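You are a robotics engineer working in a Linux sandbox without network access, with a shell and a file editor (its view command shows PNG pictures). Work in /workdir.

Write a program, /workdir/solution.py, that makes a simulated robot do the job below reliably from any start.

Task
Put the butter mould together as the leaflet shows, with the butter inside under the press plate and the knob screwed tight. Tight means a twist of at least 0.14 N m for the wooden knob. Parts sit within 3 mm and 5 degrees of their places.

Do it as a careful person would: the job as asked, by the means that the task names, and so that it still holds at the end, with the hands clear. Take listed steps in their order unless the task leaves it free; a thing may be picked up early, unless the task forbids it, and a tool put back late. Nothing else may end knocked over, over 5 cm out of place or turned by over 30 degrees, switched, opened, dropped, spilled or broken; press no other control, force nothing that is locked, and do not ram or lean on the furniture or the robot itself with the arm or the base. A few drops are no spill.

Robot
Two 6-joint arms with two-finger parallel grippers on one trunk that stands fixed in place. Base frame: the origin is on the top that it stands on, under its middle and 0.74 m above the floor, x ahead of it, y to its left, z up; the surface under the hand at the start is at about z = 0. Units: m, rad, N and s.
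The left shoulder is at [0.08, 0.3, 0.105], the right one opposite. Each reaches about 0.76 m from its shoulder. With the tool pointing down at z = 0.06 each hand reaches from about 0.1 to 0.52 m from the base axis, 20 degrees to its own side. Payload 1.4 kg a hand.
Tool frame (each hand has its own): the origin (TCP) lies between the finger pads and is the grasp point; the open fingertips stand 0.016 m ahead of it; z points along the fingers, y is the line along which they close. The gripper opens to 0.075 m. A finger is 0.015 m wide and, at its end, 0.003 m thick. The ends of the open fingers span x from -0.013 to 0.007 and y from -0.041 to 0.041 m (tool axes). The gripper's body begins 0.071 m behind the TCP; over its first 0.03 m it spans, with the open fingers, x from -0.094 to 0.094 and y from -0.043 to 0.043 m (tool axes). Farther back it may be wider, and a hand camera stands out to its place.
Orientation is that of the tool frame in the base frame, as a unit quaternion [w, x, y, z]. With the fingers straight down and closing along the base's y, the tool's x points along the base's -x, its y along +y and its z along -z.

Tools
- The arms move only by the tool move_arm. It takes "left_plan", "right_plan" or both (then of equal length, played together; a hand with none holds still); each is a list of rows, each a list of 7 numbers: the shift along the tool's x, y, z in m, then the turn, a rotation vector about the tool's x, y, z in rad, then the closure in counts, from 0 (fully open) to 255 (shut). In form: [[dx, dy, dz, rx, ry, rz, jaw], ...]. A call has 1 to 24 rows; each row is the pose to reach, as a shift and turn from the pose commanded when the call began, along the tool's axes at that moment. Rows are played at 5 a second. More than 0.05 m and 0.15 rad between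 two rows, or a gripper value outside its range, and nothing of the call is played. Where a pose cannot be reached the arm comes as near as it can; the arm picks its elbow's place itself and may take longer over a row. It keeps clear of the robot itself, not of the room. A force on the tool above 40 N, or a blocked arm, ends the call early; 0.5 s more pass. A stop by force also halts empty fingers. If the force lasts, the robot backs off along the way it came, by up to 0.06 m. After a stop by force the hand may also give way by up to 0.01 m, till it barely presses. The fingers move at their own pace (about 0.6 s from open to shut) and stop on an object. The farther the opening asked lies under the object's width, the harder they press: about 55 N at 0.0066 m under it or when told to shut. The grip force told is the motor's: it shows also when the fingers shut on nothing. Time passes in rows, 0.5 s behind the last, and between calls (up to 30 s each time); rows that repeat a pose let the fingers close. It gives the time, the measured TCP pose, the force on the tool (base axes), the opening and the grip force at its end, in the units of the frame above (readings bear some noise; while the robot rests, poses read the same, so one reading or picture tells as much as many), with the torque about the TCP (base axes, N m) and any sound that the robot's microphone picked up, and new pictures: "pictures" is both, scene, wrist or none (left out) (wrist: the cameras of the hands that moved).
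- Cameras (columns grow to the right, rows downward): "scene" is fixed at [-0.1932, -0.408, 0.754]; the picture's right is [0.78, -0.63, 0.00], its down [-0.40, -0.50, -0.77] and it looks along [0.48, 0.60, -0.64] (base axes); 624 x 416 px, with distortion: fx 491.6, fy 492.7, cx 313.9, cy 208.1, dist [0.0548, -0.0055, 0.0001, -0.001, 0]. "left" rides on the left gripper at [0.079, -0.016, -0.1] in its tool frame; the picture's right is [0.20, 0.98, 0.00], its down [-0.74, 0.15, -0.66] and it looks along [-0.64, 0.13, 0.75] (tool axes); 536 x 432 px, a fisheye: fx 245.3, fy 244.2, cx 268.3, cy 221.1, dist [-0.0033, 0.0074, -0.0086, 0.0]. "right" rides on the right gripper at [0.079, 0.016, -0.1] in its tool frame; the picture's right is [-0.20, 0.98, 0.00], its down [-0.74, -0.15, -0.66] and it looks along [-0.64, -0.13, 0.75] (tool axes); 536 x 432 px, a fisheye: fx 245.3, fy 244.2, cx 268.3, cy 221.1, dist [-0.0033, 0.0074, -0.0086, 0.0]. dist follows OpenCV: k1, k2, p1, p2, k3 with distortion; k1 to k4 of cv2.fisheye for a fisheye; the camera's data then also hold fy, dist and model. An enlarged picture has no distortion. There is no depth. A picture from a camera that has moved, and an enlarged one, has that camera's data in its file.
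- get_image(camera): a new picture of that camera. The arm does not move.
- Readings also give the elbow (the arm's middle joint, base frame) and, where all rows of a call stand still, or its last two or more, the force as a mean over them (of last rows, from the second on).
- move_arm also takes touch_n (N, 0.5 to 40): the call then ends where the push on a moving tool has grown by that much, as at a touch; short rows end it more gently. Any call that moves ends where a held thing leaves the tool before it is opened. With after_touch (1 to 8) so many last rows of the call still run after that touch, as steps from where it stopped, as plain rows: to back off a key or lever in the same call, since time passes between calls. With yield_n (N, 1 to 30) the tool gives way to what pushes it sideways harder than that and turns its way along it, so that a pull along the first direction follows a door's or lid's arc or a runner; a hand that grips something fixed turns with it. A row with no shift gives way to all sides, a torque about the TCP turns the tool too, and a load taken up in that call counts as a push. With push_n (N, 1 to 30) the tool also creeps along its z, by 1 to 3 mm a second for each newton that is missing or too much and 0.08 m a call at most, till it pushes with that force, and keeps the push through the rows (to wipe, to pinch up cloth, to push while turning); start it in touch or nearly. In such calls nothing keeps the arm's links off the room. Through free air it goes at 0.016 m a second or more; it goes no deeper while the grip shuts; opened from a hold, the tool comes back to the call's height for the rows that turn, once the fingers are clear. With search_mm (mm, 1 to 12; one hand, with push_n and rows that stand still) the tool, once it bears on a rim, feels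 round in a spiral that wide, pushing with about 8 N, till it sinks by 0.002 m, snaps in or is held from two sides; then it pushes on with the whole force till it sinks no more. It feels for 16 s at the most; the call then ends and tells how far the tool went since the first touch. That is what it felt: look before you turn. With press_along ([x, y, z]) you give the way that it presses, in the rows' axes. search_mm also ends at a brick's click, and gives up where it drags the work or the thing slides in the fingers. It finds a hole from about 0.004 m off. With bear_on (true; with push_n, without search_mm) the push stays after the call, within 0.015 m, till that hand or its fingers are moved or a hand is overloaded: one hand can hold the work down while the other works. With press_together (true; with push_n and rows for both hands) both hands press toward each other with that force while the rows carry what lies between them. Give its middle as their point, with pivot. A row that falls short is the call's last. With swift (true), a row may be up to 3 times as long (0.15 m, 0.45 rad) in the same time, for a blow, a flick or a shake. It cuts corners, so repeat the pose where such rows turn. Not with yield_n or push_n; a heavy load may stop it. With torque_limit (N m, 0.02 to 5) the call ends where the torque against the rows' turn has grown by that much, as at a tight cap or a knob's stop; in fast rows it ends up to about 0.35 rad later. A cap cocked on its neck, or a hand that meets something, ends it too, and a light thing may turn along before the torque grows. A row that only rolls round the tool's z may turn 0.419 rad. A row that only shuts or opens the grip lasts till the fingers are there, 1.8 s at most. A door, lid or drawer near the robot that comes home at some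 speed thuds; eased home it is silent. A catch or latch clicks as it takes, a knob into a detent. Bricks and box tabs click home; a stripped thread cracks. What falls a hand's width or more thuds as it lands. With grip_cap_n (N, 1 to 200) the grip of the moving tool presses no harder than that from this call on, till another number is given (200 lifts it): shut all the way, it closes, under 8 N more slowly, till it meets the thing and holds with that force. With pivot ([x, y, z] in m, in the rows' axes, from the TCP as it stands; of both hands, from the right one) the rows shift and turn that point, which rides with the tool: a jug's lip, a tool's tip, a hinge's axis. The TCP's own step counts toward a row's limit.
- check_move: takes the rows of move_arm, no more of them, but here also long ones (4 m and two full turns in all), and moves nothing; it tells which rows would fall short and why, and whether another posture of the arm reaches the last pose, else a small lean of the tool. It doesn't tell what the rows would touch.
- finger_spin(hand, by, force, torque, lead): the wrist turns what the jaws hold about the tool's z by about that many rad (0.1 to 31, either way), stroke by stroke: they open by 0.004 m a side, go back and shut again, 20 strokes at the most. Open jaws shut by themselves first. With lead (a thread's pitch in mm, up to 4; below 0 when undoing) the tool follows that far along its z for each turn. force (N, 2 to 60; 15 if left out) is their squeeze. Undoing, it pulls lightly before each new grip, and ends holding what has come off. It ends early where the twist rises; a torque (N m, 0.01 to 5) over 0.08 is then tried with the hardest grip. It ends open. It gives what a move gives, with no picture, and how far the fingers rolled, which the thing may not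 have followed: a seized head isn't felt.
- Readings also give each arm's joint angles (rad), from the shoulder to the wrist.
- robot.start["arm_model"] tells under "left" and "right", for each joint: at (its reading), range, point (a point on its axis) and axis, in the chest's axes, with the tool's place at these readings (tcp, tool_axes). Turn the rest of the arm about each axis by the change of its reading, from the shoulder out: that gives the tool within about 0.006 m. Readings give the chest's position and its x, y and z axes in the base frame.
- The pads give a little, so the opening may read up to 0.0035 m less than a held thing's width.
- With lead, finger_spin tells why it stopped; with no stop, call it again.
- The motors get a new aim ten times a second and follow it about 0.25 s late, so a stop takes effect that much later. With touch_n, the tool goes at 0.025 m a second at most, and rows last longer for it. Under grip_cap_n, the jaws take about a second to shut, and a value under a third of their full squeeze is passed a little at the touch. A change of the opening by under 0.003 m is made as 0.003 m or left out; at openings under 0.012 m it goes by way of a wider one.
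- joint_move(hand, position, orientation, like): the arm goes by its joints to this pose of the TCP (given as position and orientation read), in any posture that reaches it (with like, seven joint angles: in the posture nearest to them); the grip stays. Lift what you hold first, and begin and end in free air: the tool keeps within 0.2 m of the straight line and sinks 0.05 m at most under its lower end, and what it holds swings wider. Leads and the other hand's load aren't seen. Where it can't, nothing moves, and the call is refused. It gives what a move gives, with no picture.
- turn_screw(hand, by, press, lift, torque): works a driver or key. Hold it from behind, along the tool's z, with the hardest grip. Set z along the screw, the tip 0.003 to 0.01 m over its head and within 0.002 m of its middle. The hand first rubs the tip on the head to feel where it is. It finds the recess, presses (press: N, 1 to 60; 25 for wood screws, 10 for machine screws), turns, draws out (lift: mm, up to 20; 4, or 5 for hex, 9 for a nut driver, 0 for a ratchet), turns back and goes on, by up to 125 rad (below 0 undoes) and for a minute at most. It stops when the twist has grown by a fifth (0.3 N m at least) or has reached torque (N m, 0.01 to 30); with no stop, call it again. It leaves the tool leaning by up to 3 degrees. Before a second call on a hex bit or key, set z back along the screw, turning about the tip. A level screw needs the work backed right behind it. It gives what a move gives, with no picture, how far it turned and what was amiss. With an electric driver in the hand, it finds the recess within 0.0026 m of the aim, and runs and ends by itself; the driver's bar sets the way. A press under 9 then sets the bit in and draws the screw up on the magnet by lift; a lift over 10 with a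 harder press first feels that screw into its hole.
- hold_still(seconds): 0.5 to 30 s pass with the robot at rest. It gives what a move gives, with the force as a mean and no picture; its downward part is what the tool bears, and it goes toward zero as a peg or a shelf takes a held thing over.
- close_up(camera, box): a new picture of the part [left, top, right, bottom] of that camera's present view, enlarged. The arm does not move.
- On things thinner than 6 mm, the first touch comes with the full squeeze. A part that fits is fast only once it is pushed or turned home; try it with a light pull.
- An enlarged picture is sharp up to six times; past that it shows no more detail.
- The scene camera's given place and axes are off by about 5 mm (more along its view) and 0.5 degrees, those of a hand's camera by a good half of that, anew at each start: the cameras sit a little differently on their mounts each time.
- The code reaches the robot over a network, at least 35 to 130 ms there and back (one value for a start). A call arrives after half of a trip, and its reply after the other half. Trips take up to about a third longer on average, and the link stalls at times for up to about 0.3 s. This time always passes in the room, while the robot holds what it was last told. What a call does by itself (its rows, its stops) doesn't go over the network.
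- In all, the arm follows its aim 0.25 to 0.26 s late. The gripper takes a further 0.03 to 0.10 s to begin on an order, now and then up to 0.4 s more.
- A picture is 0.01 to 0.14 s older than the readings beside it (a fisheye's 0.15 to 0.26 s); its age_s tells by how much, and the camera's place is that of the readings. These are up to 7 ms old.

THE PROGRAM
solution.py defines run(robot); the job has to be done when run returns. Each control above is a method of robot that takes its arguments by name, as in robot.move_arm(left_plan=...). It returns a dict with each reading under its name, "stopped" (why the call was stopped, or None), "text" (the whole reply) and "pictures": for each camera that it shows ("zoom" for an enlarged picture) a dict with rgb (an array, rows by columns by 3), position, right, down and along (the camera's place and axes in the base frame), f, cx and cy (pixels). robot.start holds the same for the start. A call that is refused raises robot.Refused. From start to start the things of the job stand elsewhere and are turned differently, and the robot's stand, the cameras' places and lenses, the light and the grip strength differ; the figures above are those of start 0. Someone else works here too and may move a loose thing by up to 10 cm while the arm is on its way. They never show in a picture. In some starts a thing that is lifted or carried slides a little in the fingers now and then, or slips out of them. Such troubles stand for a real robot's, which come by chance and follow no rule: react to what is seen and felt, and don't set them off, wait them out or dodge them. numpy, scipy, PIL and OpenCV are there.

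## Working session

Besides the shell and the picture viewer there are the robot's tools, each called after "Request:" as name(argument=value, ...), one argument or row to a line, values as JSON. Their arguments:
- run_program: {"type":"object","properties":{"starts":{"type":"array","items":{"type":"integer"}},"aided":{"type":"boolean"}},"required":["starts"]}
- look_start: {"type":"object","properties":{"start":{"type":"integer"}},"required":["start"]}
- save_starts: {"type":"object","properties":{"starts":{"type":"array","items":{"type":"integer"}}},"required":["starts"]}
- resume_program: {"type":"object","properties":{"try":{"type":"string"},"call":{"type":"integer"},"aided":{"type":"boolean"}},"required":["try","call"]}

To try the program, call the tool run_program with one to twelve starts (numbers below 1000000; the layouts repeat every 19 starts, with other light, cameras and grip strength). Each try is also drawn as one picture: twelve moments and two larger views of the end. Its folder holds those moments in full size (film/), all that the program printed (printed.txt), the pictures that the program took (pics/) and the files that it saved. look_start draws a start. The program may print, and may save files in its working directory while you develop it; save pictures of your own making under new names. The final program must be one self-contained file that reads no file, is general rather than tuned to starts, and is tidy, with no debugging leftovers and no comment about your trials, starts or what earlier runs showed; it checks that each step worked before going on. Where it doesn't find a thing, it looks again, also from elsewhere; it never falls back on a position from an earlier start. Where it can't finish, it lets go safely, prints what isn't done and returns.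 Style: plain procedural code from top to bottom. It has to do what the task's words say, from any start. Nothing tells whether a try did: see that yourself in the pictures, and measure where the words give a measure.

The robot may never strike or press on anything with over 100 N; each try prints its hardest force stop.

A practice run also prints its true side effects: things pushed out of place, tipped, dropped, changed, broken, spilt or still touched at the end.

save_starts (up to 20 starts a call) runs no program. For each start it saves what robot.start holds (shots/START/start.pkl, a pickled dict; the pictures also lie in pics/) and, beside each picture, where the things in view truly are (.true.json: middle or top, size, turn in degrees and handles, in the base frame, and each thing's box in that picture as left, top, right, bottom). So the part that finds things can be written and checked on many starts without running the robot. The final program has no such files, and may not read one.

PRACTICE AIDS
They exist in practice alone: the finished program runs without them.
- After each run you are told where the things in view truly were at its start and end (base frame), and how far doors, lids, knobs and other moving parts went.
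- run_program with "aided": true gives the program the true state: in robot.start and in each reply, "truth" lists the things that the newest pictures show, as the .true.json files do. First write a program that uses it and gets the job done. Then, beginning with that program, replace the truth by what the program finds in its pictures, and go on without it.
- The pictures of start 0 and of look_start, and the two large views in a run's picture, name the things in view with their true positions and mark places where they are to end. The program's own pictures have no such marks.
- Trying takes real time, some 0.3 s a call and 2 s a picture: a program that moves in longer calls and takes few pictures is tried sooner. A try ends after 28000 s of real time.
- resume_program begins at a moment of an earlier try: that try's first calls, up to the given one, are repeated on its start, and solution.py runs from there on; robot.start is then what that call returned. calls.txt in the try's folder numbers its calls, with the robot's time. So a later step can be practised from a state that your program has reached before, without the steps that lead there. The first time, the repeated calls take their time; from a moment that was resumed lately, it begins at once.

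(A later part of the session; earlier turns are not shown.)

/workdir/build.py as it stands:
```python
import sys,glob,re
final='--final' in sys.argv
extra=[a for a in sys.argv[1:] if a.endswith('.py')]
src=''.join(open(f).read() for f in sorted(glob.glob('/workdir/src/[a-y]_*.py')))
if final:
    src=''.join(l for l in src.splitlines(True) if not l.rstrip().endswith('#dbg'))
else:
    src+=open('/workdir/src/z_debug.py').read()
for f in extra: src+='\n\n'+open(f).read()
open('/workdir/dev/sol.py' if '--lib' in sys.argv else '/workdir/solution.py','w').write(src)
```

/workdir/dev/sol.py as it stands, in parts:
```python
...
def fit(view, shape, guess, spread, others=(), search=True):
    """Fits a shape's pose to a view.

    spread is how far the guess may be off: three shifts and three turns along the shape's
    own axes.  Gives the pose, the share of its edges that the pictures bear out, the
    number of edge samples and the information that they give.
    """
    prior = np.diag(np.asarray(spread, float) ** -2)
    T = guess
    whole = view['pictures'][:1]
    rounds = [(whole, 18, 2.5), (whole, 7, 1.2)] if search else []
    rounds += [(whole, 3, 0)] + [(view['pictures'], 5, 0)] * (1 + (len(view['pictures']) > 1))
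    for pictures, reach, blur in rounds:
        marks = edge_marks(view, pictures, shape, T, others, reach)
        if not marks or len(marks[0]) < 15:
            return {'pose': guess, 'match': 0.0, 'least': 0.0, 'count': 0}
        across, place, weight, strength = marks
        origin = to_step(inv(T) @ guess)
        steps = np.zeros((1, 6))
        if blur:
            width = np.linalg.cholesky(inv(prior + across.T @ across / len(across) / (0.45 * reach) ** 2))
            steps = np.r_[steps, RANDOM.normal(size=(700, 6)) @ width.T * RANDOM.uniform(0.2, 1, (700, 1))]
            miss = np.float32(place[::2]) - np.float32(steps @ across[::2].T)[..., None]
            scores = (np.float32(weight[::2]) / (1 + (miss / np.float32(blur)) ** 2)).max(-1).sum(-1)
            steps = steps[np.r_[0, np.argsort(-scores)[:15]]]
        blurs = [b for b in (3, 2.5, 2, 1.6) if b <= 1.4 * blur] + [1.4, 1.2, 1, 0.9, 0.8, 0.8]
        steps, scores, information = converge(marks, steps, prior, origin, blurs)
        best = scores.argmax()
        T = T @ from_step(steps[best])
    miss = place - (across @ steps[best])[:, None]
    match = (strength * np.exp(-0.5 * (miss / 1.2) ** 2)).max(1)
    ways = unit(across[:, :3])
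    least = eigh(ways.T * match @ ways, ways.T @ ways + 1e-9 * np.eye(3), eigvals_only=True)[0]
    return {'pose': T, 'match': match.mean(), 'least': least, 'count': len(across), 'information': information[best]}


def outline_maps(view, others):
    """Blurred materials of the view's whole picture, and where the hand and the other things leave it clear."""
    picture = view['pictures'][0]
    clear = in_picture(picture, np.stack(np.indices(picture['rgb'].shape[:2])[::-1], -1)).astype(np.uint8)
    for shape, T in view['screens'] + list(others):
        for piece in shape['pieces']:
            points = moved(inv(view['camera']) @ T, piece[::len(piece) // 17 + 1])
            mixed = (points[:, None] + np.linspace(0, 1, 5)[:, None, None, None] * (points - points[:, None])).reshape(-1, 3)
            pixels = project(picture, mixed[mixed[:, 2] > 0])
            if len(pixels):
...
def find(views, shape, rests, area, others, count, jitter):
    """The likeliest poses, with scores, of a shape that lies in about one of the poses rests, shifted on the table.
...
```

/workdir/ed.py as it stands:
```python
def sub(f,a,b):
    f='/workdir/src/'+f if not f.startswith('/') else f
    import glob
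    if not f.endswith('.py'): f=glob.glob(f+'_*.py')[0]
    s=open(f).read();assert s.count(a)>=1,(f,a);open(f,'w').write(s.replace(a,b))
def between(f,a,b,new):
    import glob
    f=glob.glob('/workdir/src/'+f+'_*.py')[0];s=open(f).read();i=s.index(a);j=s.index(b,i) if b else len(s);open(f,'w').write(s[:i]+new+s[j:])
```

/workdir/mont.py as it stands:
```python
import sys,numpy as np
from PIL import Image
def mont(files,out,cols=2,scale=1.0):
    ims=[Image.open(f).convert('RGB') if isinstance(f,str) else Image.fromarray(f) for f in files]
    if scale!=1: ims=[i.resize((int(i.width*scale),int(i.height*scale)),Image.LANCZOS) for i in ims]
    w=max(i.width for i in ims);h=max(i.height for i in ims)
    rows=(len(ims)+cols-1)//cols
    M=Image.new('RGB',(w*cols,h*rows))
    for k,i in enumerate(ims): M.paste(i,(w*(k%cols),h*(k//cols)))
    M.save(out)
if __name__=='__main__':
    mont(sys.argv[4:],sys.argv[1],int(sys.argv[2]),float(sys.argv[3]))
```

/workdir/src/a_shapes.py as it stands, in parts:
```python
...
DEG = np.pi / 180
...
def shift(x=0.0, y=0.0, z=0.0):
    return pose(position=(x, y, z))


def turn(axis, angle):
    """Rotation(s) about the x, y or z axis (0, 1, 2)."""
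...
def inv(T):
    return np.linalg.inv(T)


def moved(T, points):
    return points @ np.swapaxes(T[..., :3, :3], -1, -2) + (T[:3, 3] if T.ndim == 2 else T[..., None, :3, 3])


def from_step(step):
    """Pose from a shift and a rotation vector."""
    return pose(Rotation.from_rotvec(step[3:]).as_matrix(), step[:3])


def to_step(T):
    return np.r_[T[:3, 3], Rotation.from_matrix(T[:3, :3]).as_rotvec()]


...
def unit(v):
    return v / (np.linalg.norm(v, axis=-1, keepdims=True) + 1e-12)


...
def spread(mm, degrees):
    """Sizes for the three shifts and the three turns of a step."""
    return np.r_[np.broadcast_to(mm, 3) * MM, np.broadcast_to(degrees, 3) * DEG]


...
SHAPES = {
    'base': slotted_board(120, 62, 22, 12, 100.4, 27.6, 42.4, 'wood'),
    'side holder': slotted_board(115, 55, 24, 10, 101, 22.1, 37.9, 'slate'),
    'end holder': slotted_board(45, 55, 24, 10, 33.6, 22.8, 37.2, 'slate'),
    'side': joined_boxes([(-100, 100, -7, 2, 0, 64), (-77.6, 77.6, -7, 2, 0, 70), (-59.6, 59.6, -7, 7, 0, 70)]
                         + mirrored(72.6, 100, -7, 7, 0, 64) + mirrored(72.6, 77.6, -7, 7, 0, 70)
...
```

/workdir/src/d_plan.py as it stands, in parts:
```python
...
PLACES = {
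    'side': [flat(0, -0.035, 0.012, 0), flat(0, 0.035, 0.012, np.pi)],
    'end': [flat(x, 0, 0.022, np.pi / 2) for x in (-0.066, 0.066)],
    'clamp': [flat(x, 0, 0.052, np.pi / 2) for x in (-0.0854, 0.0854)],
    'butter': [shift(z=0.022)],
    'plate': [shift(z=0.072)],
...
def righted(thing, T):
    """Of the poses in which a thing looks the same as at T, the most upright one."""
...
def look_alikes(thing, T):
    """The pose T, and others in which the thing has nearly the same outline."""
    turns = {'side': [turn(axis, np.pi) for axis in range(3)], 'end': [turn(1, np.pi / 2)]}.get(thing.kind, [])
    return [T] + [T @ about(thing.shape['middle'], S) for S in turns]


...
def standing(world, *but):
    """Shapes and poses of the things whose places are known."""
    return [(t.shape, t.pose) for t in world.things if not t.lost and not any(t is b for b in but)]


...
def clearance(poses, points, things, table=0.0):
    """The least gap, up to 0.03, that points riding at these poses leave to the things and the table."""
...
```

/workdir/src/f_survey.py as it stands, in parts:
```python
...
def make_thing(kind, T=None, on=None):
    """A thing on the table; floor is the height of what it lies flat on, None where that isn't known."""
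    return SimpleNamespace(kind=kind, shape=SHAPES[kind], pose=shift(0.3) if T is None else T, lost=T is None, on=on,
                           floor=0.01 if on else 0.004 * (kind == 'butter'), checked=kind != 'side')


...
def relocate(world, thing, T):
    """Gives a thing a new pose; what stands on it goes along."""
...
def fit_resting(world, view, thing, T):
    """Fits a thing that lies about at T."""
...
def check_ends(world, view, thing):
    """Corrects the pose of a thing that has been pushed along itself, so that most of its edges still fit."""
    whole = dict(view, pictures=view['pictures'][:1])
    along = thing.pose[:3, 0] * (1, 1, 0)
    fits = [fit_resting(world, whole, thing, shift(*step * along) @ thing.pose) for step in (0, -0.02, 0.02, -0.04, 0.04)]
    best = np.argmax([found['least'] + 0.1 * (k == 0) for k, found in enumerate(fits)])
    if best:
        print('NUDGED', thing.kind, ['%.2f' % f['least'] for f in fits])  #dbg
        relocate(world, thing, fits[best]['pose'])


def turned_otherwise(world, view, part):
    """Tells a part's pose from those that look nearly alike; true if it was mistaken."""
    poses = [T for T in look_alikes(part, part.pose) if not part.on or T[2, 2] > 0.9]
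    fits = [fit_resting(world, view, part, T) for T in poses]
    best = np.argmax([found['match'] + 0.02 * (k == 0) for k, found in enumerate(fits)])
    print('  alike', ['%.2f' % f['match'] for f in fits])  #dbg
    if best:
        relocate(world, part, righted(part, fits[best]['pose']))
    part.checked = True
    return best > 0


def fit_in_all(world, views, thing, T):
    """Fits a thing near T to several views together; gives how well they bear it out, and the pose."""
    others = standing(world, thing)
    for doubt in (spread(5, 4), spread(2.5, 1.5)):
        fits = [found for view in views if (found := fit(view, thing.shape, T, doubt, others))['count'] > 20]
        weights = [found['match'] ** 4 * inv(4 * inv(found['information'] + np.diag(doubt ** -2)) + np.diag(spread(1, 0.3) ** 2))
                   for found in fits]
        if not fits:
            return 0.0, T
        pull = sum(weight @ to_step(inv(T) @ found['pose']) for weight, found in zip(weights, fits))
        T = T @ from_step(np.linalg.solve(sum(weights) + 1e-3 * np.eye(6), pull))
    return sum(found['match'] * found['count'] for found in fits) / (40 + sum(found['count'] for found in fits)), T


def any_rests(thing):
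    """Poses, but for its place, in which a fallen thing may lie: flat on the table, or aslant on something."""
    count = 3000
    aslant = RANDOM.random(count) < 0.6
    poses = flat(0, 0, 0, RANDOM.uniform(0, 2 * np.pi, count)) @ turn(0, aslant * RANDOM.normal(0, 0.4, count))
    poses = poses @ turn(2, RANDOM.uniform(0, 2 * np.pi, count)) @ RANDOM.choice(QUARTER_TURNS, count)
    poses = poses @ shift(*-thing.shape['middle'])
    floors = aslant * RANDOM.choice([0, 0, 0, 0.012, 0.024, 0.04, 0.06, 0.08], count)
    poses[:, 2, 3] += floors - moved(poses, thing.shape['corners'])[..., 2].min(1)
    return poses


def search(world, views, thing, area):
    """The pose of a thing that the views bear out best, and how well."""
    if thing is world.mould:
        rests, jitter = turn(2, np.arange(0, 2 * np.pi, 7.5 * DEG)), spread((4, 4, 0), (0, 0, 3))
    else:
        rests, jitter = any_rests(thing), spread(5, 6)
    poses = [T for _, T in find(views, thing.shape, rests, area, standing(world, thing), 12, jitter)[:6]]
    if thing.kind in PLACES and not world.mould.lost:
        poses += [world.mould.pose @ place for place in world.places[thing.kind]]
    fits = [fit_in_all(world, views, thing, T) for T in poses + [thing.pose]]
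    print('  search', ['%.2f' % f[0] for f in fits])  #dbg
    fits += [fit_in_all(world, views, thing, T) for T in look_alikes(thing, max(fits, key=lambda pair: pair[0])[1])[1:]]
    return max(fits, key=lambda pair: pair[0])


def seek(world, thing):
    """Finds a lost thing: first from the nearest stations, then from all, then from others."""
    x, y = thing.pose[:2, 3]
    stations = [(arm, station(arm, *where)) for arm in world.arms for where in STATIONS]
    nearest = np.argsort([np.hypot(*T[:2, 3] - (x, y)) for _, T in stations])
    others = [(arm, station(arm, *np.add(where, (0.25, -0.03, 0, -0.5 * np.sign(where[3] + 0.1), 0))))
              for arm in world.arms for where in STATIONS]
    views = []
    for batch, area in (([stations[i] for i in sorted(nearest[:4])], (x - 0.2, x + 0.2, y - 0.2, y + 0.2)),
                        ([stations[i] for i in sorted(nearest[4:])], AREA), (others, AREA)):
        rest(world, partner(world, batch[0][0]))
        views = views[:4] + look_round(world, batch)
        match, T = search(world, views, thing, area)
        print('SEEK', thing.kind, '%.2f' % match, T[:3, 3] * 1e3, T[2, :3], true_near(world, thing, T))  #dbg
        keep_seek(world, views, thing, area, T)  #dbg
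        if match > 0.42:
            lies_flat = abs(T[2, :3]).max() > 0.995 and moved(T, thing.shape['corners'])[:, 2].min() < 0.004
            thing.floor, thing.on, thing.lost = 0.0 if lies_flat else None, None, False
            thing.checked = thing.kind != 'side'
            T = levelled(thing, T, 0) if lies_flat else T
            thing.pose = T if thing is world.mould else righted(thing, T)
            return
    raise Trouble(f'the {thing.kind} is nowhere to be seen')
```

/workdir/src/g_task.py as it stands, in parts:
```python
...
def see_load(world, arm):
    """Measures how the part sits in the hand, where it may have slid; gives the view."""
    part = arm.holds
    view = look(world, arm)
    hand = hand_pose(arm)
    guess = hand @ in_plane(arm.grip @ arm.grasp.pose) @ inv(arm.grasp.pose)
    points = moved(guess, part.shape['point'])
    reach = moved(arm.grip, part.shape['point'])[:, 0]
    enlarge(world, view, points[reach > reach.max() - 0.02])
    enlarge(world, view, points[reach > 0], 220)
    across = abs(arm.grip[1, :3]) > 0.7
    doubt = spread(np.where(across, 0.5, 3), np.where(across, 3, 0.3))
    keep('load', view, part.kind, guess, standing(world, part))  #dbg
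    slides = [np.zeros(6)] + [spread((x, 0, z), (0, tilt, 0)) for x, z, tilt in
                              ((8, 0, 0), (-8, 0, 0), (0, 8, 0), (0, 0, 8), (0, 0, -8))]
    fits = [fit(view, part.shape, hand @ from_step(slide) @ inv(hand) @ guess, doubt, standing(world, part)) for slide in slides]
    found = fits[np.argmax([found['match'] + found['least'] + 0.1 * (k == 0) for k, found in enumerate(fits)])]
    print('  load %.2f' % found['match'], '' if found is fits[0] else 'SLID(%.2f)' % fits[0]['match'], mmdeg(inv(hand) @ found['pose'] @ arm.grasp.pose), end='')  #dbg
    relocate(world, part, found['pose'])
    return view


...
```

View /workdir/pics/a.png

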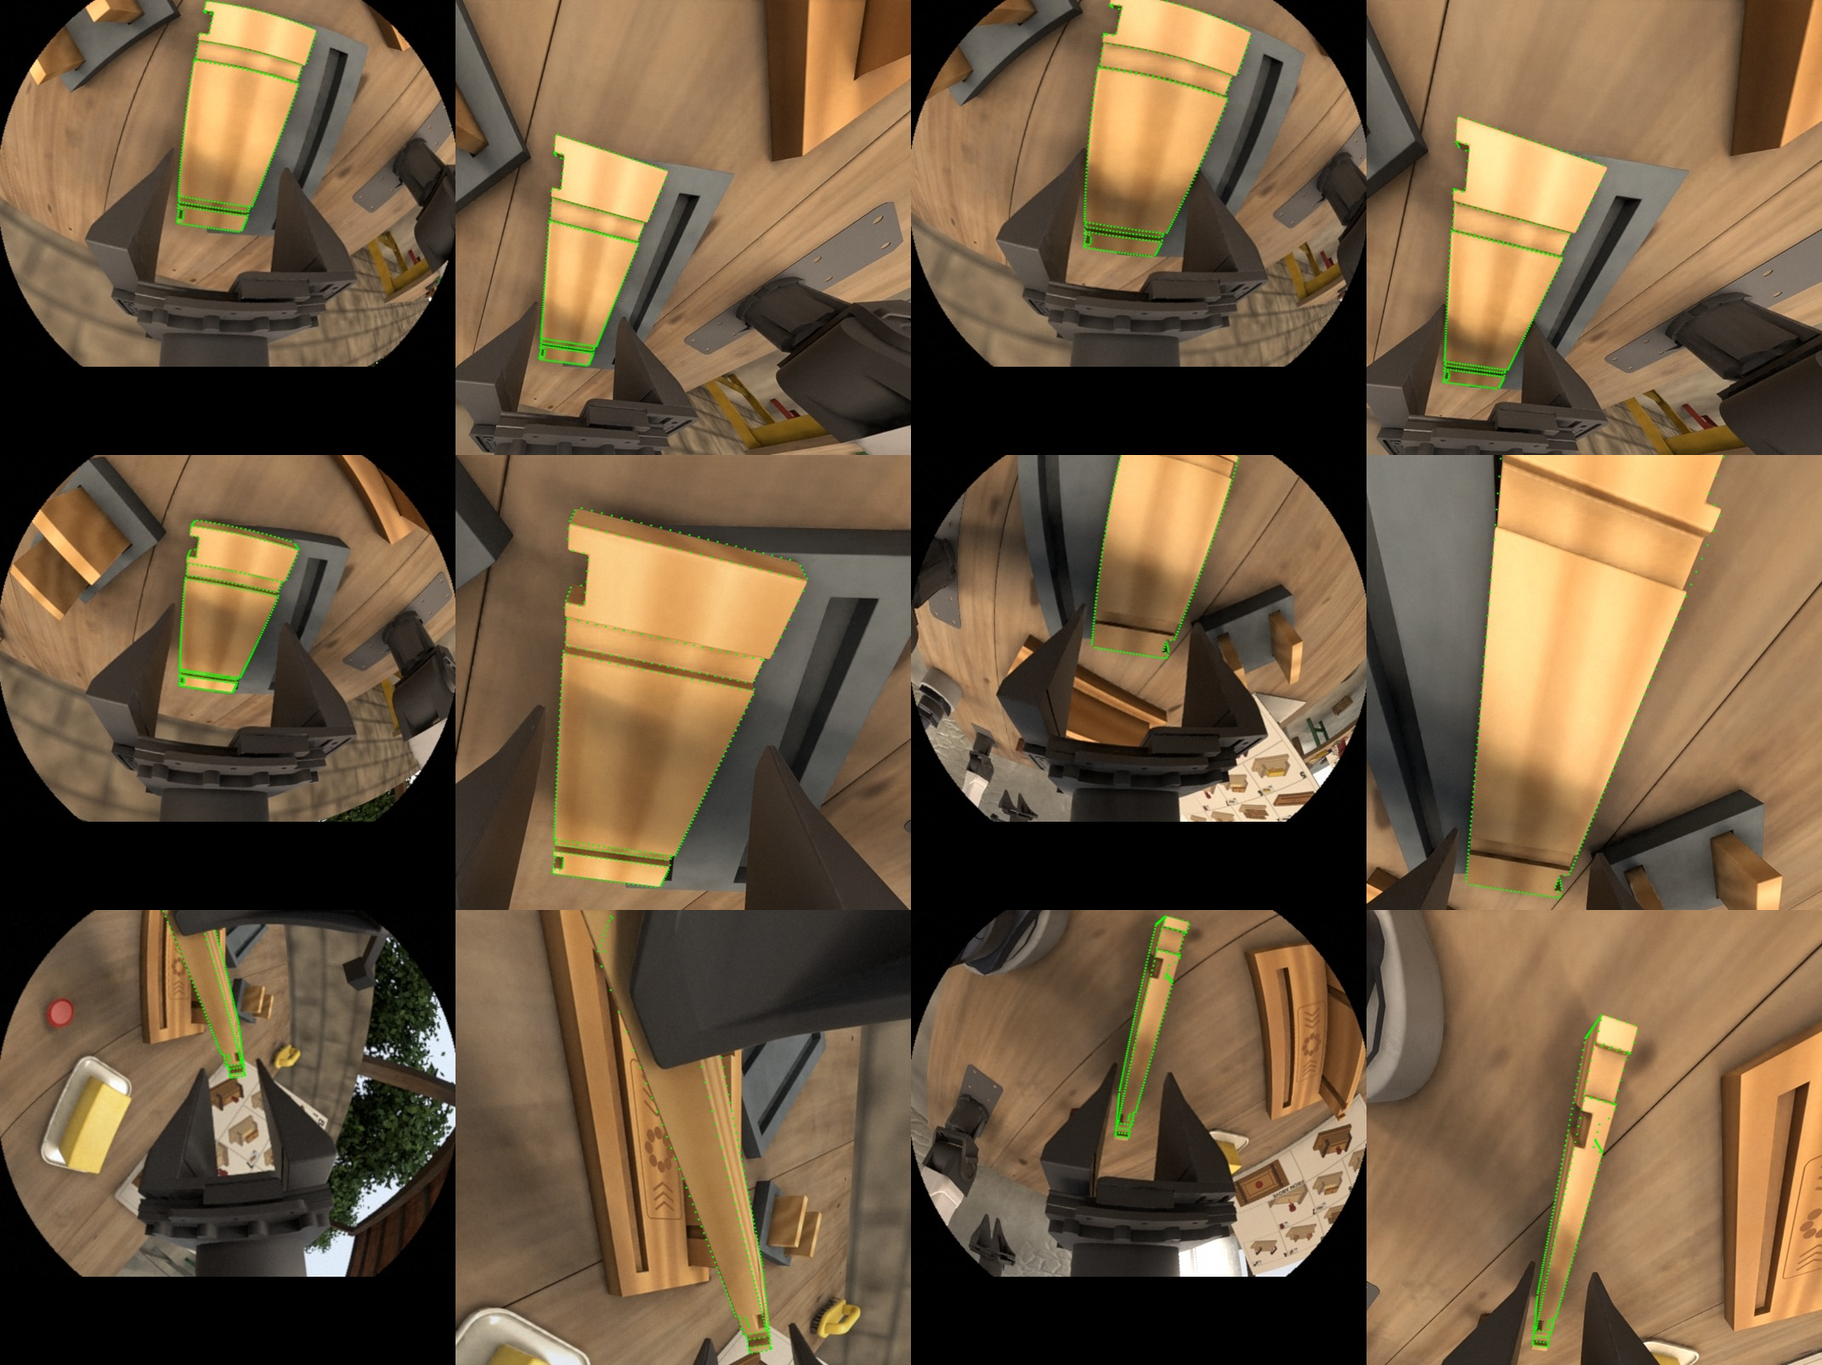

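```bash
cd /workdir; sed -n '/CHAOS drop (.side., 2/,/CHECKPOINT side1/p' runs/028_start15/full.txt | cut -c1-150 | head -24; ls runs/028_start15 | grep '^v0[01]' | tr '\n' ' '; python3 mont.py pics/a.png 2 0.8 runs/028_start15/v00[4-9]*
```

```text
CHAOS drop ('side', 2) 0.35 [376.7 419.6 119.9]
Trouble: dropped on purpose.
CHECKPOINT trouble46 46
  search ['0.42', '0.42', '0.30', '0.29', '0.29', '0.33', '0.37', '0.31', '0.12']
SEEK side 0.45 [379.4 332.   39.3] [ 0.  -0.9 -0.5] ('err', array([-43.5, -44. ,   1.1]), 'tilt', 62, 'vs 117')
pick side left pitch 0.5 width 0.07 handover
  refit side 0.37 0.10 254 [ 0.3  0.   1.1 -1.  -0.  -0.7]
  alike ['0.37', '0.28', '0.38', '0.28']
   [call 59 move_arm: stopped in row 6 (left hand): the force on the tool passed its limit at 40 N (the readings are from after the stop); the command
Trouble: a move was stopped: stopped in row 6 (left hand): the force on the tool passed its limit at 40 N (the readings are from after the stop); the 
CHECKPOINT trouble59 59
pick side left pitch 0.7 width 0.07 handover
NUDGED side ['0.32', '0.23', '0.49', '0.23', '0.39']
  refit side 0.58 0.46 231 [-0.3 -0.5  0.6 -0.1  0.1 -0.1]
  refit side 0.48 0.19 258 [ 7.5  0.4 -0.2  0.6  0.   1. ]
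  refit side 0.46 0.15 265 [ 2.6 -0.2  0.3  0.1  0.  -1.2]
  refit side 0.37 0.16 256 [-3.7  0.3 -0.7 -0.8  0.1  0.3]
  width 0.0692
  load 0.08  [ 6.4 -0.   4.1 -0.1 -2.6 -0. ]  refit side 0.19 0.05 327 [-2.9 -0.7 -1.5  0.  -1.7  3. ]
Trouble: the side is not where it was.
CHECKPOINT trouble83 83
  load 0.11  [ 4.4  0.   3.4 -0.1  1.5 -0.1]
SET DOWN side [156.5  19.9   7. ] ('err', array([-24.3,  38.2,   0. ]), 'tilt', 90, 'vs 90')
  search ['0.62', '0.66', '0.40', '0.33', '0.36', '0.30', '0.26', '0.38', '0.47']
v001_refit_side .jpg v002_refit_side.jpg v003_refit_side.jpg v004_seek_side.jpg v005_refit_side.jpg v006_refit_side.jpg v007_refit_side.jpg v008_refit_side.jpg v009_refit_side.jpg v010_refit_side.jpg v011_seek_side.jpg v012_refit_side.jpg v013_refit_side.jpg v014_refit_side.jpg v015_refit_side.jpg v016_refit_side.jpg v017_refit_side.jpg v018_refit_side.jpg v019_refit_side.jpg 
```

View /workdir/pics/a.png

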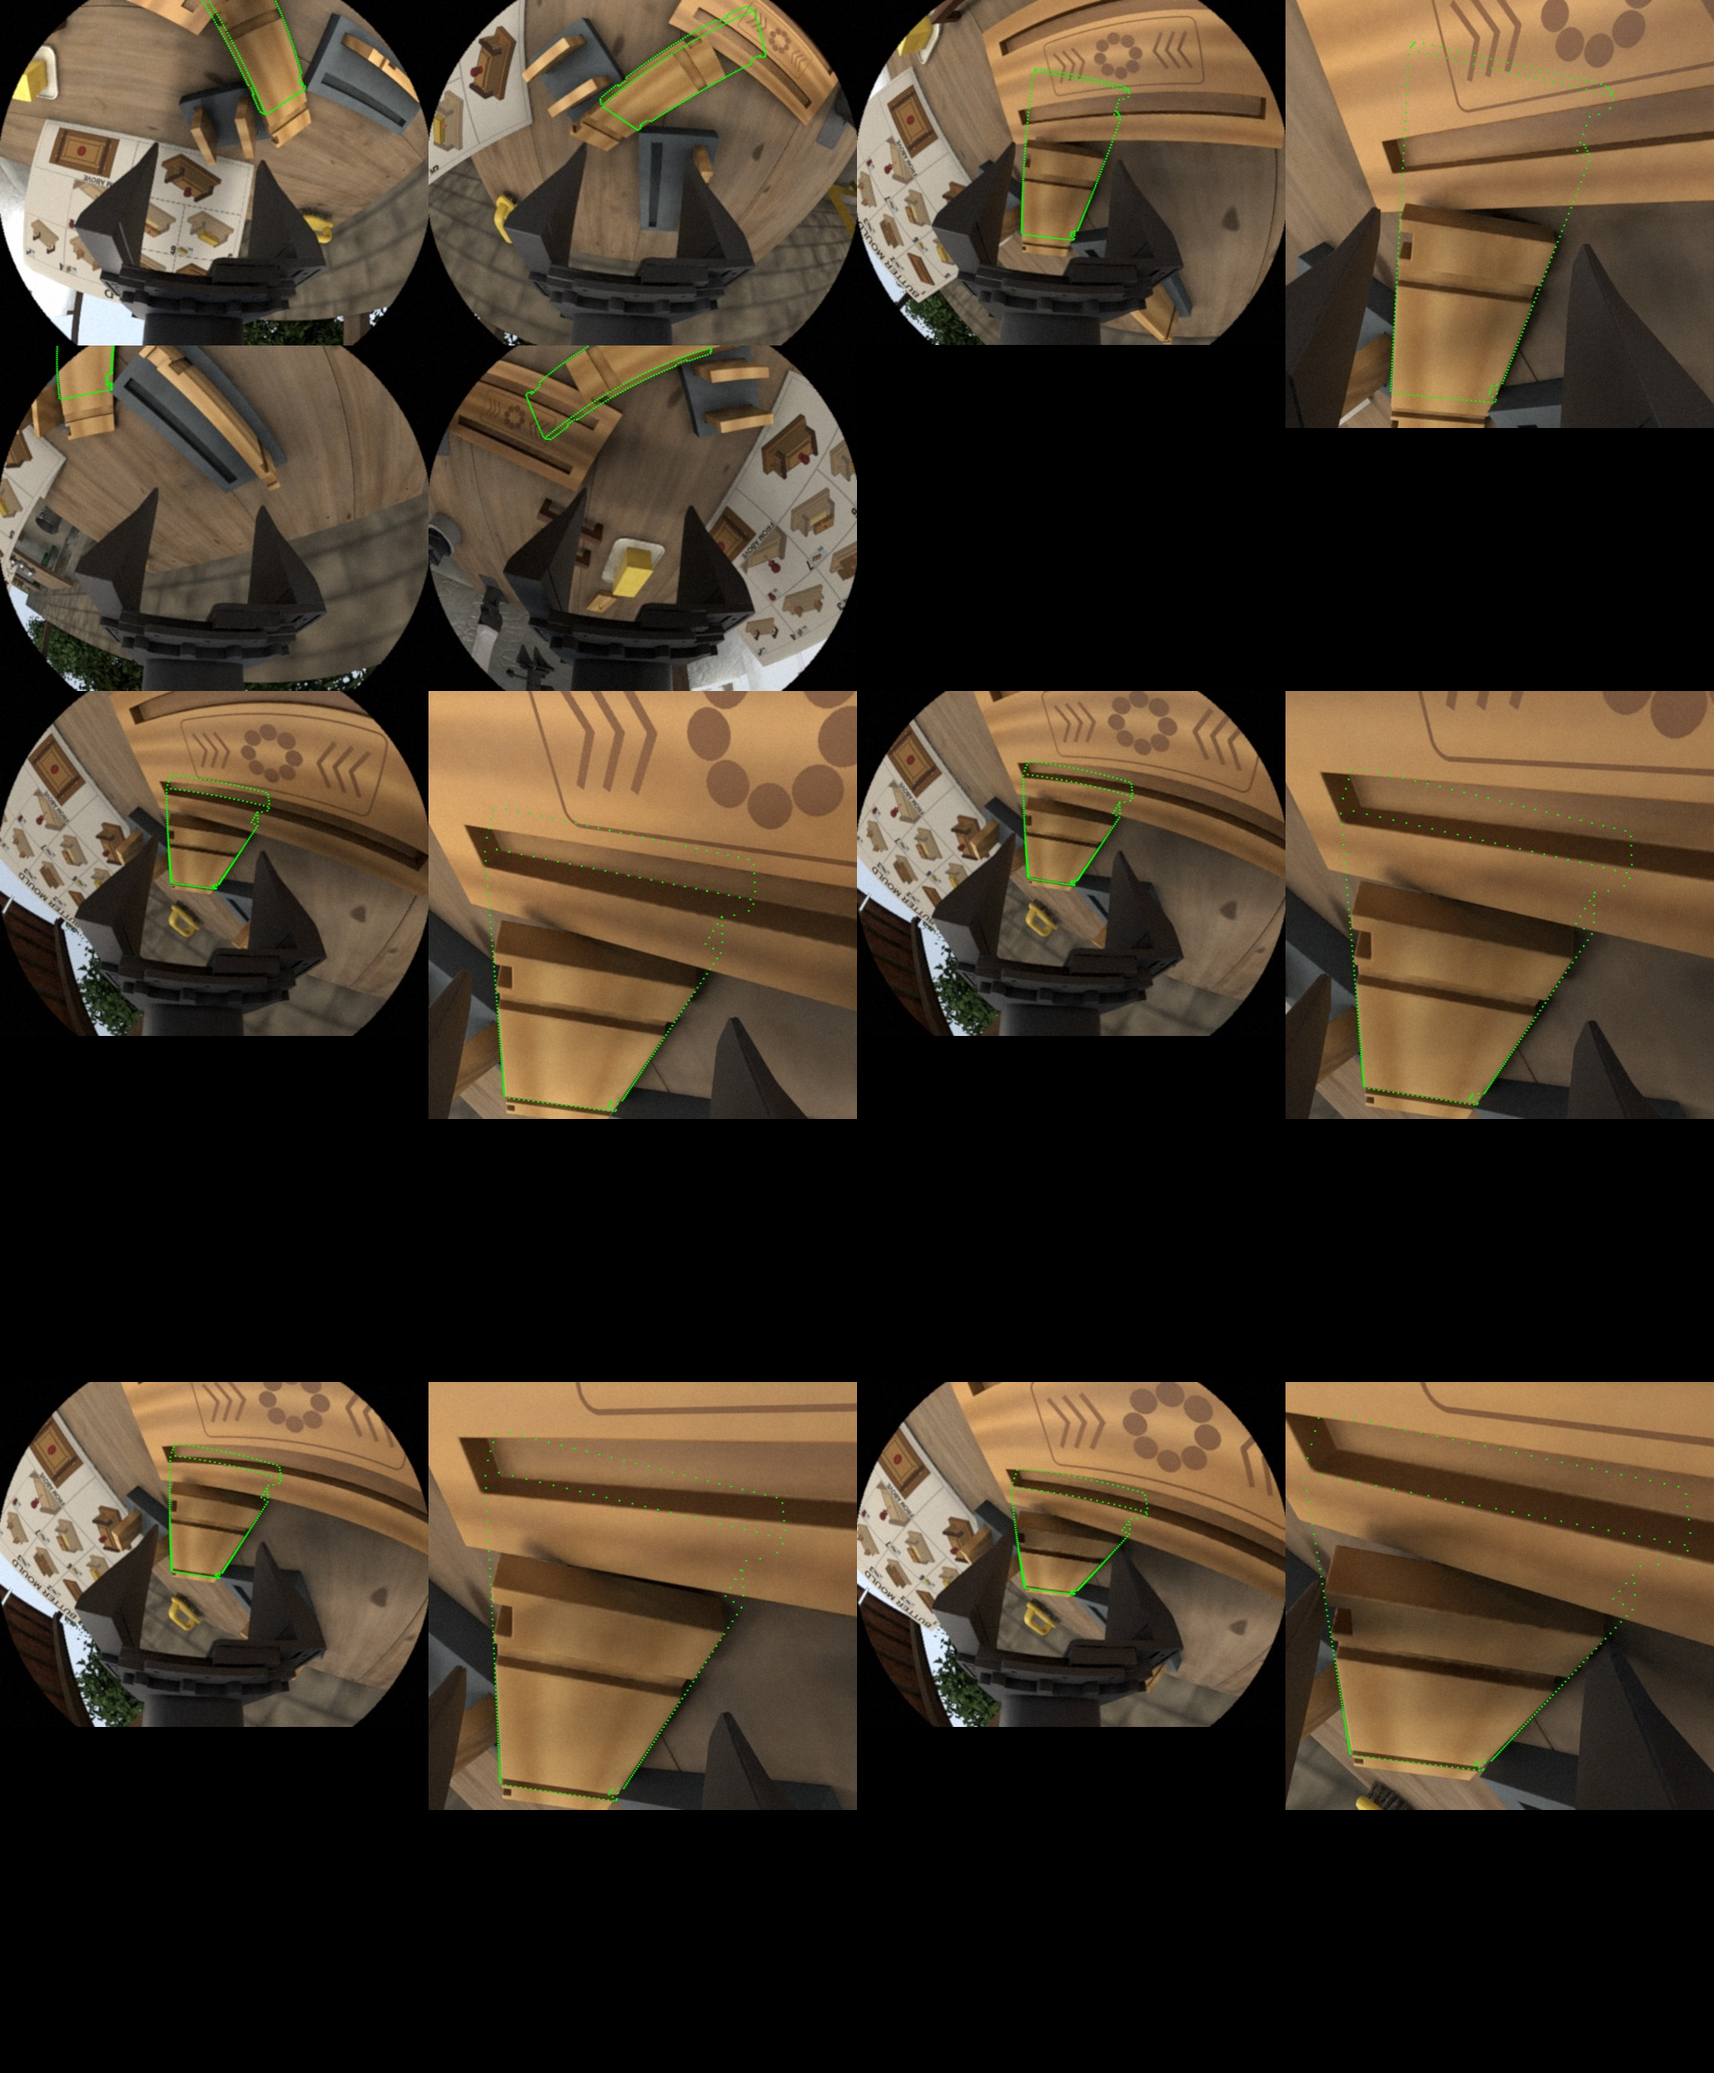

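```bash
cd /workdir; python3 - <<'E'
from ed import *
sub('b',"""    match = (strength * np.exp(-0.5 * (miss / 1.2) ** 2)).max(1)
    ways = unit(across[:, :3])
    least = eigh(ways.T * match @ ways, ways.T @ ways + 1e-9 * np.eye(3), eigvals_only=True)[0]
    return {'pose': T, 'match': match.mean(), 'least': least, 'count': len(across), 'information': information[best]}""",
"""    match = (strength * np.exp(-0.5 * (miss / 1.2) ** 2)).max(1)
    ways = unit(across[:, :3])
    return {'pose': T, 'match': match.mean(), 'count': len(across), 'information': information[best],
            'ways': np.array([ways.T * match @ ways, ways.T @ ways])}


def weakest(*fits):
    \"\"\"The match that some fits have in the direction in which their edges bear the shape out least.\"\"\"
    borne, asked = sum(found['ways'] for found in fits)
    return eigh(borne, asked + 0.5 * np.eye(3), eigvals_only=True)[0]


def evidence(found):
    \"\"\"How many more of a fit's edge samples are borne out than chance would bear out.\"\"\"
    return (found['match'] - 0.25) * found['count']""")
sub('b',"return {'pose': guess, 'match': 0.0, 'least': 0.0, 'count': 0}","return {'pose': guess, 'match': 0.0, 'count': 0, 'ways': np.zeros((2, 3, 3))}")
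sub('b',"number of edge samples and the information that they give.","number of edge samples, the information that they give, and the ways that they face.")
for f in 'fg':
    import glob,re
    p=glob.glob('/workdir/src/%s_*.py'%f)[0];s=open(p).read();s=s.replace("found['least']","weakest(found)").replace("f['least']","weakest(f)");open(p,'w').write(s)
E
python3 build.py --lib
cat > dev/t_flip.py <<'E'
from lay import *
import glob,sol
rows=[]
for f in sorted(glob.glob('../runs/02[567]*/k*refit*'))[int(sys.argv[1])::2]:
    v,kind,P,floor,oth,tr=pickle.load(open(f,'rb'))
    if kind!='side': continue
    th=make_thing(kind,P);th.floor=floor;sol.standing=lambda *a:oth
    P=fit_resting(None,v,th,P)['pose']
    r=[fit_resting(None,v,th,T) for T in look_alikes(th,P)]
    print('R',f[8:-10],['%.2f/%d'%(x['match'],evidence(x)) for x in r],'%.2f %d'%(r[0]['match']-r[3]['match'],evidence(r[0])-evidence(r[3])))
for f in sorted(glob.glob('../runs/02[567]*/k*insp*'))[int(sys.argv[1])::2]:
    v,kind,ms,mp,place,P,tr=pickle.load(open(f,'rb'))
    if kind!='side': continue
    th=make_thing(kind,P);th.floor=None;sol.standing=lambda *a:[(ms,mp)]
    r=[fit(v,th.shape,T,spread((2, 1.5, 3), (1, 2, 0.7)),[(ms,mp)]) for T in look_alikes(th,P)]
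    print('I',f[8:-9],['%.2f/%d'%(x['match'],evidence(x)) for x in r],'%.2f %d'%(r[0]['match']-r[3]['match'],evidence(r[0])-evidence(r[3])))
E
cd dev; (python3 t_flip.py 0 > f0.txt & python3 t_flip.py 1 >f1.txt; wait); cat f0.txt f1.txt | grep ^R | sort -k8 -n | awk '{print $2,$(NF-1),$NF}' | tr '\n' ';'; echo; cat f0.txt f1.txt | grep ^I | sort -k8 -n| awk '{print $2,$(NF-1),$NF}' | tr '\n' ';'
```

```text
025_start3/k002 0.07 3;027_start1/k002 -0.02 4;027_start6/k002 0.04 6;026_start3/k002 0.08 9;026_start3/k011 0.01 9;026_start3/k009 0.08 10;026_start3/k012 0.01 10;027_start1/k003 0.09 10;025_start7/k003 0.01 11;025_start7/k011 0.08 11;027_start9/k010 -0.01 11;025_start7/k009 0.08 12;027_start2/k009 0.09 12;025_start3/k003 0.11 13;026_start0/k009 0.12 14;026_start10/k010 0.09 14;026_start4/k010 -0.01 14;026_start8/k010 0.10 14;027_start1/k011 0.01 14;027_start6/k009 0.09 14;027_start9/k002 0.10 14;026_start11/k010 0.10 15;026_start8/k003 0.01 15;026_start8/k009 0.09 15;027_start6/k010 0.11 15;025_start0/k002 0.13 16;025_start5/k003 0.13 16;025_start7/k012 0.11 16;026_start0/k002 0.12 16;026_start11/k009 0.10 16;026_start3/k003 0.12 16;026_start4/k003 0.00 16;027_start1/k010 0.02 16;027_start2/k003 0.01 16;027_start6/k003 0.13 16;026_start10/k003 0.12 17;026_start11/k003 0.12 17;026_start3/k010 0.11 17;027_start9/k003 0.12 17;025_start5/k002 0.19 18;026_start10/k011 0.11 18;026_start0/k003 0.12 19;026_start0/k010 0.12 19;027_start2/k010 0.11 19;025_start7/k002 0.03 20;026_start0/k012 0.02 20;025_start0/k003 0.14 21;025_start5/k013 0.00 21;026_start0/k011 0.04 21;027_start2/k002 0.03 21;027_start9/k009 0.04 22;025_start5/k012 0.03 23;026_start10/k002 0.09 23;026_start8/k002 0.03 23;025_start5/k010 0.08 25;026_start11/k002 0.04 25;026_start4/k002 0.04 27;026_start4/k009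 0.04 28;
026_start11/k007 0.06 4;025_start7/k007 -0.00 6;027_start6/k007 0.08 6;025_start0/k008 0.07 9;026_start11/k014 0.09 11;027_start1/k008 0.06 11;026_start0/k016 0.03 13;027_start1/k015 0.03 13;025_start7/k019 0.06 15;026_start0/k007 0.08 15;026_start3/k007 0.09 15;026_start8/k015 0.09 15;027_start2/k014 0.10 15;026_start10/k008 0.11 16;026_start3/k016 0.03 16;027_start6/k014 0.10 16;027_start9/k007 0.10 17;025_start3/k009 0.12 18;026_start4/k015 0.05 18;025_start5/k008 0.12 19;026_start10/k015 0.10 20;026_start4/k007 0.02 20;026_start8/k007 0.02 21;025_start5/k019 0.05 22;027_start9/k016 0.05 23;027_start2/k007 0.04 27;
```

```bash
cd /workdir; python3 - <<'E'
from ed import *
between('f','def turned_otherwise','def any_rests','''def turned_otherwise(world, view, part):
    """Tells a part's pose from those that look nearly alike; true if it was mistaken."""
    poses = [T for T in look_alikes(part, part.pose) if not part.on or T[2, 2] > 0.9]
    fits = [fit_resting(world, view, part, T) for T in poses]
    best = np.argmax([evidence(found) + 4 * (k == 0) for k, found in enumerate(fits)])
    print('  alike', ['%.0f' % evidence(f) for f in fits])  #dbg
    if best:
        relocate(world, part, righted(part, fits[best]['pose']))
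    part.checked = True
    return best > 0


def fit_in_all(world, views, thing, T):
    """Fits a thing near T to several views together; gives the pose and how well they bear it out."""
    others = standing(world, thing)
    for doubt in (spread(5, 4), spread(2.5, 1.5)):
        fits = [found for view in views if (found := fit(view, thing.shape, T, doubt, others))['count'] > 20]
        weights = [found['match'] ** 4 * inv(4 * inv(found['information'] + np.diag(doubt ** -2)) + np.diag(spread(1, 0.3) ** 2))
                   for found in fits]
        if not fits:
            return SimpleNamespace(pose=T, score=0.0, evidence=0.0, match=0, weakest=0, sunk=0)
        pull = sum(weight @ to_step(inv(T) @ found['pose']) for weight, found in zip(weights, fits))
        T = T @ from_step(np.linalg.solve(sum(weights) + 1e-3 * np.eye(6), pull))
    match = sum(found['match'] * found['count'] for found in fits) / (40 + sum(found['count'] for found in fits))
    sunk = max(0, -0.003 - clearance([T], thing.shape['point'][::3], others))
    return SimpleNamespace(pose=T, score=(match + weakest(*fits)) / 2 - 20 * sunk, evidence=sum(map(evidence, fits)), match=match, weakest=weakest(*fits), sunk=sunk)


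''')
between('f','def search(','def seek(','''def search(world, views, thing, area):
    """The pose of a thing that the views bear out best."""
    if thing is world.mould:
        rests, jitter = turn(2, np.arange(0, 2 * np.pi, 7.5 * DEG)), spread((4, 4, 0), (0, 0, 3))
    else:
        rests, jitter = any_rests(thing), spread(5, 6)
    poses = [T for _, T in find(views, thing.shape, rests, area, standing(world, thing), 12, jitter)[:6]]
    if thing.kind in PLACES and not world.mould.lost:
        poses += [world.mould.pose @ place for place in world.places[thing.kind]]
    fits = [fit_in_all(world, views, thing, T) for T in poses + [thing.pose]]
    print('  search', ['%.2f' % f.score for f in fits])  #dbg
    length = np.ptp(thing.shape['corners'][:, 0])
    first = max(fits, key=lambda found: found.match).pose
    fits += [fit_in_all(world, views, thing, first @ shift(way * step))
             for step in np.arange(0.02, 0.45 * length, 0.02) for way in (1, -1)]
    best = max(fits, key=lambda found: found.score)
    alikes = [best] + [fit_in_all(world, views, thing, T) for T in look_alikes(thing, best.pose)[1:]]
    ALL[:] = fits + alikes  #dbg
    return max(alikes, key=lambda found: found.evidence)


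''')
sub('f',"match, T = search(world, views, thing, area)","found = search(world, views, thing, area)\n        T = found.pose")
sub('f',"'%.2f' % match, T[:3, 3]","'%.2f (%.2f %.2f)' % (found.score, found.match, found.weakest), T[:3, 3]")
sub('f',"if match > 0.42:","if found.score > 0.36:")
E
echo 'ALL=[]' >> src/z_debug.py; python3 build.py --lib
cat > dev/t_seek.py <<'E'
from lay import *
import glob,sol,io,contextlib
np.set_printoptions(precision=2)
out=[]
for f in sorted(sum([glob.glob('../runs/%s*/k*seek*'%p) for p in sys.argv[2].split(',')],[]))[int(sys.argv[1])::2]:
    world,views,thing,area,T0,alltr=pickle.load(open(f,'rb'))
    if thing.kind=='butter': thing.shape=SHAPES['butter']
    L=[t for tr in alltr[-4:] for t in tr if thing.kind in t['name'] and 'holder' not in t['name'] and 'dish' not in t['name']]
    t0=time.time()
    with contextlib.redirect_stdout(io.StringIO()): r=search(world,views,thing,area)
    def err(T): return min([np.linalg.norm(moved(T,thing.shape['middle'])-t['centre'])*1e3 for t in L]+[999])
    good=[a for a in sol.ALL if err(a.pose)<8];bad=[a for a in sol.ALL if err(a.pose)>14]
    b=max(bad,key=lambda a:a.score) if bad else None
    print(f[8:-9],thing.kind,len(views),'old %.0f new %.0f'%(err(T0),err(r.pose)),'score %.2f m %.2f w %.2f s %.0f'%(r.score,r.match,r.weakest,r.sunk*1e3),'| ngood',len(good),'bad','%.2f m %.2f w %.2f e %.0f'%(b.score,b.match,b.weakest,err(b.pose)) if b else '','%.0fs'%(time.time()-t0),[int(a.evidence) for a in sol.ALL[-len(look_alikes(thing,T0)):]] if thing.kind in('side','end') else '',flush=True)
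E
cd dev; time (python3 t_seek.py 0 025,026,027,028 > f0.txt & python3 t_seek.py 1 025,026,027,028 >f1.txt; wait); sort -k2,2 f0.txt f1.txt
```

```text
027_start1/k045 butter 4 old 76 new 72 score 0.23 m 0.32 w 0.24 s 3 | ngood 0 bad 0.23 m 0.32 w 0.24 e 72 5s 
027_start1/k046 butter 16 old 2 new 1 score 0.61 m 0.64 w 0.58 s 0 | ngood 8 bad 0.28 m 0.36 w 0.32 e 43 17s 
027_start6/k045 butter 4 old 4 new 3 score 0.70 m 0.69 w 0.70 s 0 | ngood 9 bad 0.26 m 0.40 w 0.12 e 39 7s 
027_start6/k049 butter 4 old 37 new 35 score 0.73 m 0.71 w 0.75 s 0 | ngood 0 bad 0.73 m 0.71 w 0.75 e 35 8s 
028_start13/k058 butter 4 old 1 new 1 score 0.69 m 0.69 w 0.70 s 0 | ngood 6 bad 0.22 m 0.35 w 0.10 e 39 7s 
028_start14/k069 butter 4 old 1 new 1 score 0.60 m 0.61 w 0.59 s 0 | ngood 7 bad 0.30 m 0.44 w 0.19 e 32 6s 
028_start13/k038 clamp 4 old 3 new 3 score 0.60 m 0.58 w 0.62 s 0 | ngood 5 bad 0.32 m 0.38 w 0.27 e 21 7s 
028_start14/k038 clamp 4 old 2 new 3 score 0.54 m 0.53 w 0.56 s 0 | ngood 5 bad 0.23 m 0.30 w 0.17 e 89 7s 
028_start14/k041 clamp 4 old 2 new 2 score 0.58 m 0.55 w 0.62 s 0 | ngood 5 bad 0.23 m 0.29 w 0.17 e 50 6s 
028_start14/k055 clamp 4 old 1 new 1 score 0.51 m 0.48 w 0.53 s 0 | ngood 4 bad 0.19 m 0.27 w 0.11 e 19 6s 
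028_start12/k036 end 4 old 2 new 2 score 0.62 m 0.61 w 0.62 s 0 | ngood 7 bad 0.24 m 0.38 w 0.11 e 23 6s [99, 71]
028_start12/k051 end 4 old 3 new 2 score 0.41 m 0.47 w 0.36 s 0 | ngood 8 bad 0.21 m 0.28 w 0.14 e 41 5s [54, 50]
028_start12/k078 end 4 old 66 new 77 score 0.26 m 0.44 w 0.13 s 1 | ngood 0 bad 0.26 m 0.44 w 0.13 e 77 6s [47, 58]
028_start12/k079 end 16 old 83 new 78 score 0.26 m 0.38 w 0.14 s 0 | ngood 0 bad 0.26 m 0.38 w 0.14 e 78 16s [33, 15]
028_start12/k080 end 20 old 50 new 45 score 0.37 m 0.46 w 0.44 s 4 | ngood 0 bad 0.41 m 0.53 w 0.45 e 45 22s [98, 106]
028_start13/k029 end 4 old 12 new 1 score 0.51 m 0.51 w 0.51 s 0 | ngood 3 bad 0.22 m 0.37 w 0.13 e 22 5s [63, 51]
028_start14/k025 end 4 old 3 new 3 score 0.59 m 0.54 w 0.63 s 0 | ngood 8 bad 0.21 m 0.24 w 0.28 e 127 5s [68, 56]
028_start15/k048 end 4 old 1 new 1 score 0.46 m 0.47 w 0.45 s 0 | ngood 6 bad 0.28 m 0.35 w 0.20 e 17 7s [64, 55]
026_start11/k071 knob 4 old 1 new 1 score 0.66 m 0.64 w 0.68 s 0 | ngood 3 bad  3s 
027_start6/k064 knob 4 old 2 new 3 score 0.51 m 0.46 w 0.55 s 0 | ngood 5 bad 0.08 m 0.08 w 0.07 e 239 4s 
028_start13/k082 knob 4 old 1 new 1 score 0.59 m 0.55 w 0.64 s 0 | ngood 7 bad 0.05 m 0.06 w 0.05 e 156 4s 
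028_start14/k090 knob 4 old 3 new 2 score 0.51 m 0.41 w 0.61 s 0 | ngood 6 bad 0.06 m 0.06 w 0.05 e 246 4s 
028_start14/k091 knob 16 old 2 new 2 score 0.59 m 0.55 w 0.64 s 0 | ngood 7 bad 0.05 m 0.06 w 0.04 e 121 14s 
028_start14/k093 knob 4 old 7 new 7 score 0.18 m 0.21 w 0.15 s 0 | ngood 5 bad 0.05 m 0.06 w 0.05 e 306 4s 
028_start14/k094 knob 16 old 3 new 3 score 0.58 m 0.52 w 0.63 s 0 | ngood 7 bad 0.06 m 0.06 w 0.06 e 95 14s 
028_start13/k069 plate 4 old 1 new 1 score 0.62 m 0.64 w 0.61 s 0 | ngood 4 bad 0.26 m 0.45 w 0.07 e 15 7s 
028_start14/k080 plate 4 old 1 new 1 score 0.67 m 0.66 w 0.69 s 0 | ngood 5 bad 0.21 m 0.35 w 0.07 e 41 7s 
028_start12/k004 side 4 old 4 new 4 score 0.56 m 0.57 w 0.54 s 0 | ngood 5 bad 0.34 m 0.42 w 0.26 e 40 10s [187, 186, 232, 140]
028_start12/k015 side 4 old 4 new 4 score 0.54 m 0.56 w 0.51 s 0 | ngood 11 bad 0.29 m 0.34 w 0.24 e 43 12s [268, 131, 244, 145]
028_start12/k018 side 4 old 4 new 4 score 0.59 m 0.61 w 0.58 s 0 | ngood 5 bad 0.37 m 0.41 w 0.32 e 41 11s [337, 154, 306, 179]
028_start13/k004 side 4 old 1 new 1 score 0.57 m 0.58 w 0.56 s 0 | ngood 6 bad 0.32 m 0.36 w 0.27 e 159 13s [316, 162, 259, 222]
028_start15/k004 side 4 old 62 new 164 score 0.09 m 0.38 w 0.11 s 8 | ngood 0 bad 0.26 m 0.37 w 0.22 e 157 9s [38, 49, 46, 35]
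028_start15/k011 side 4 old 5 new 5 score 0.66 m 0.66 w 0.66 s 0 | ngood 8 bad 0.41 m 0.47 w 0.34 e 41 11s [291, 198, 321, 167]
028_start15/k030 side 4 old 1 new 1 score 0.58 m 0.59 w 0.58 s 0 | ngood 6 bad 0.26 m 0.40 w 0.12 e 20 12s [194, 116, 159, 153]
real	2m25.311s
user	4m39.293s
sys	0m7.948s
```

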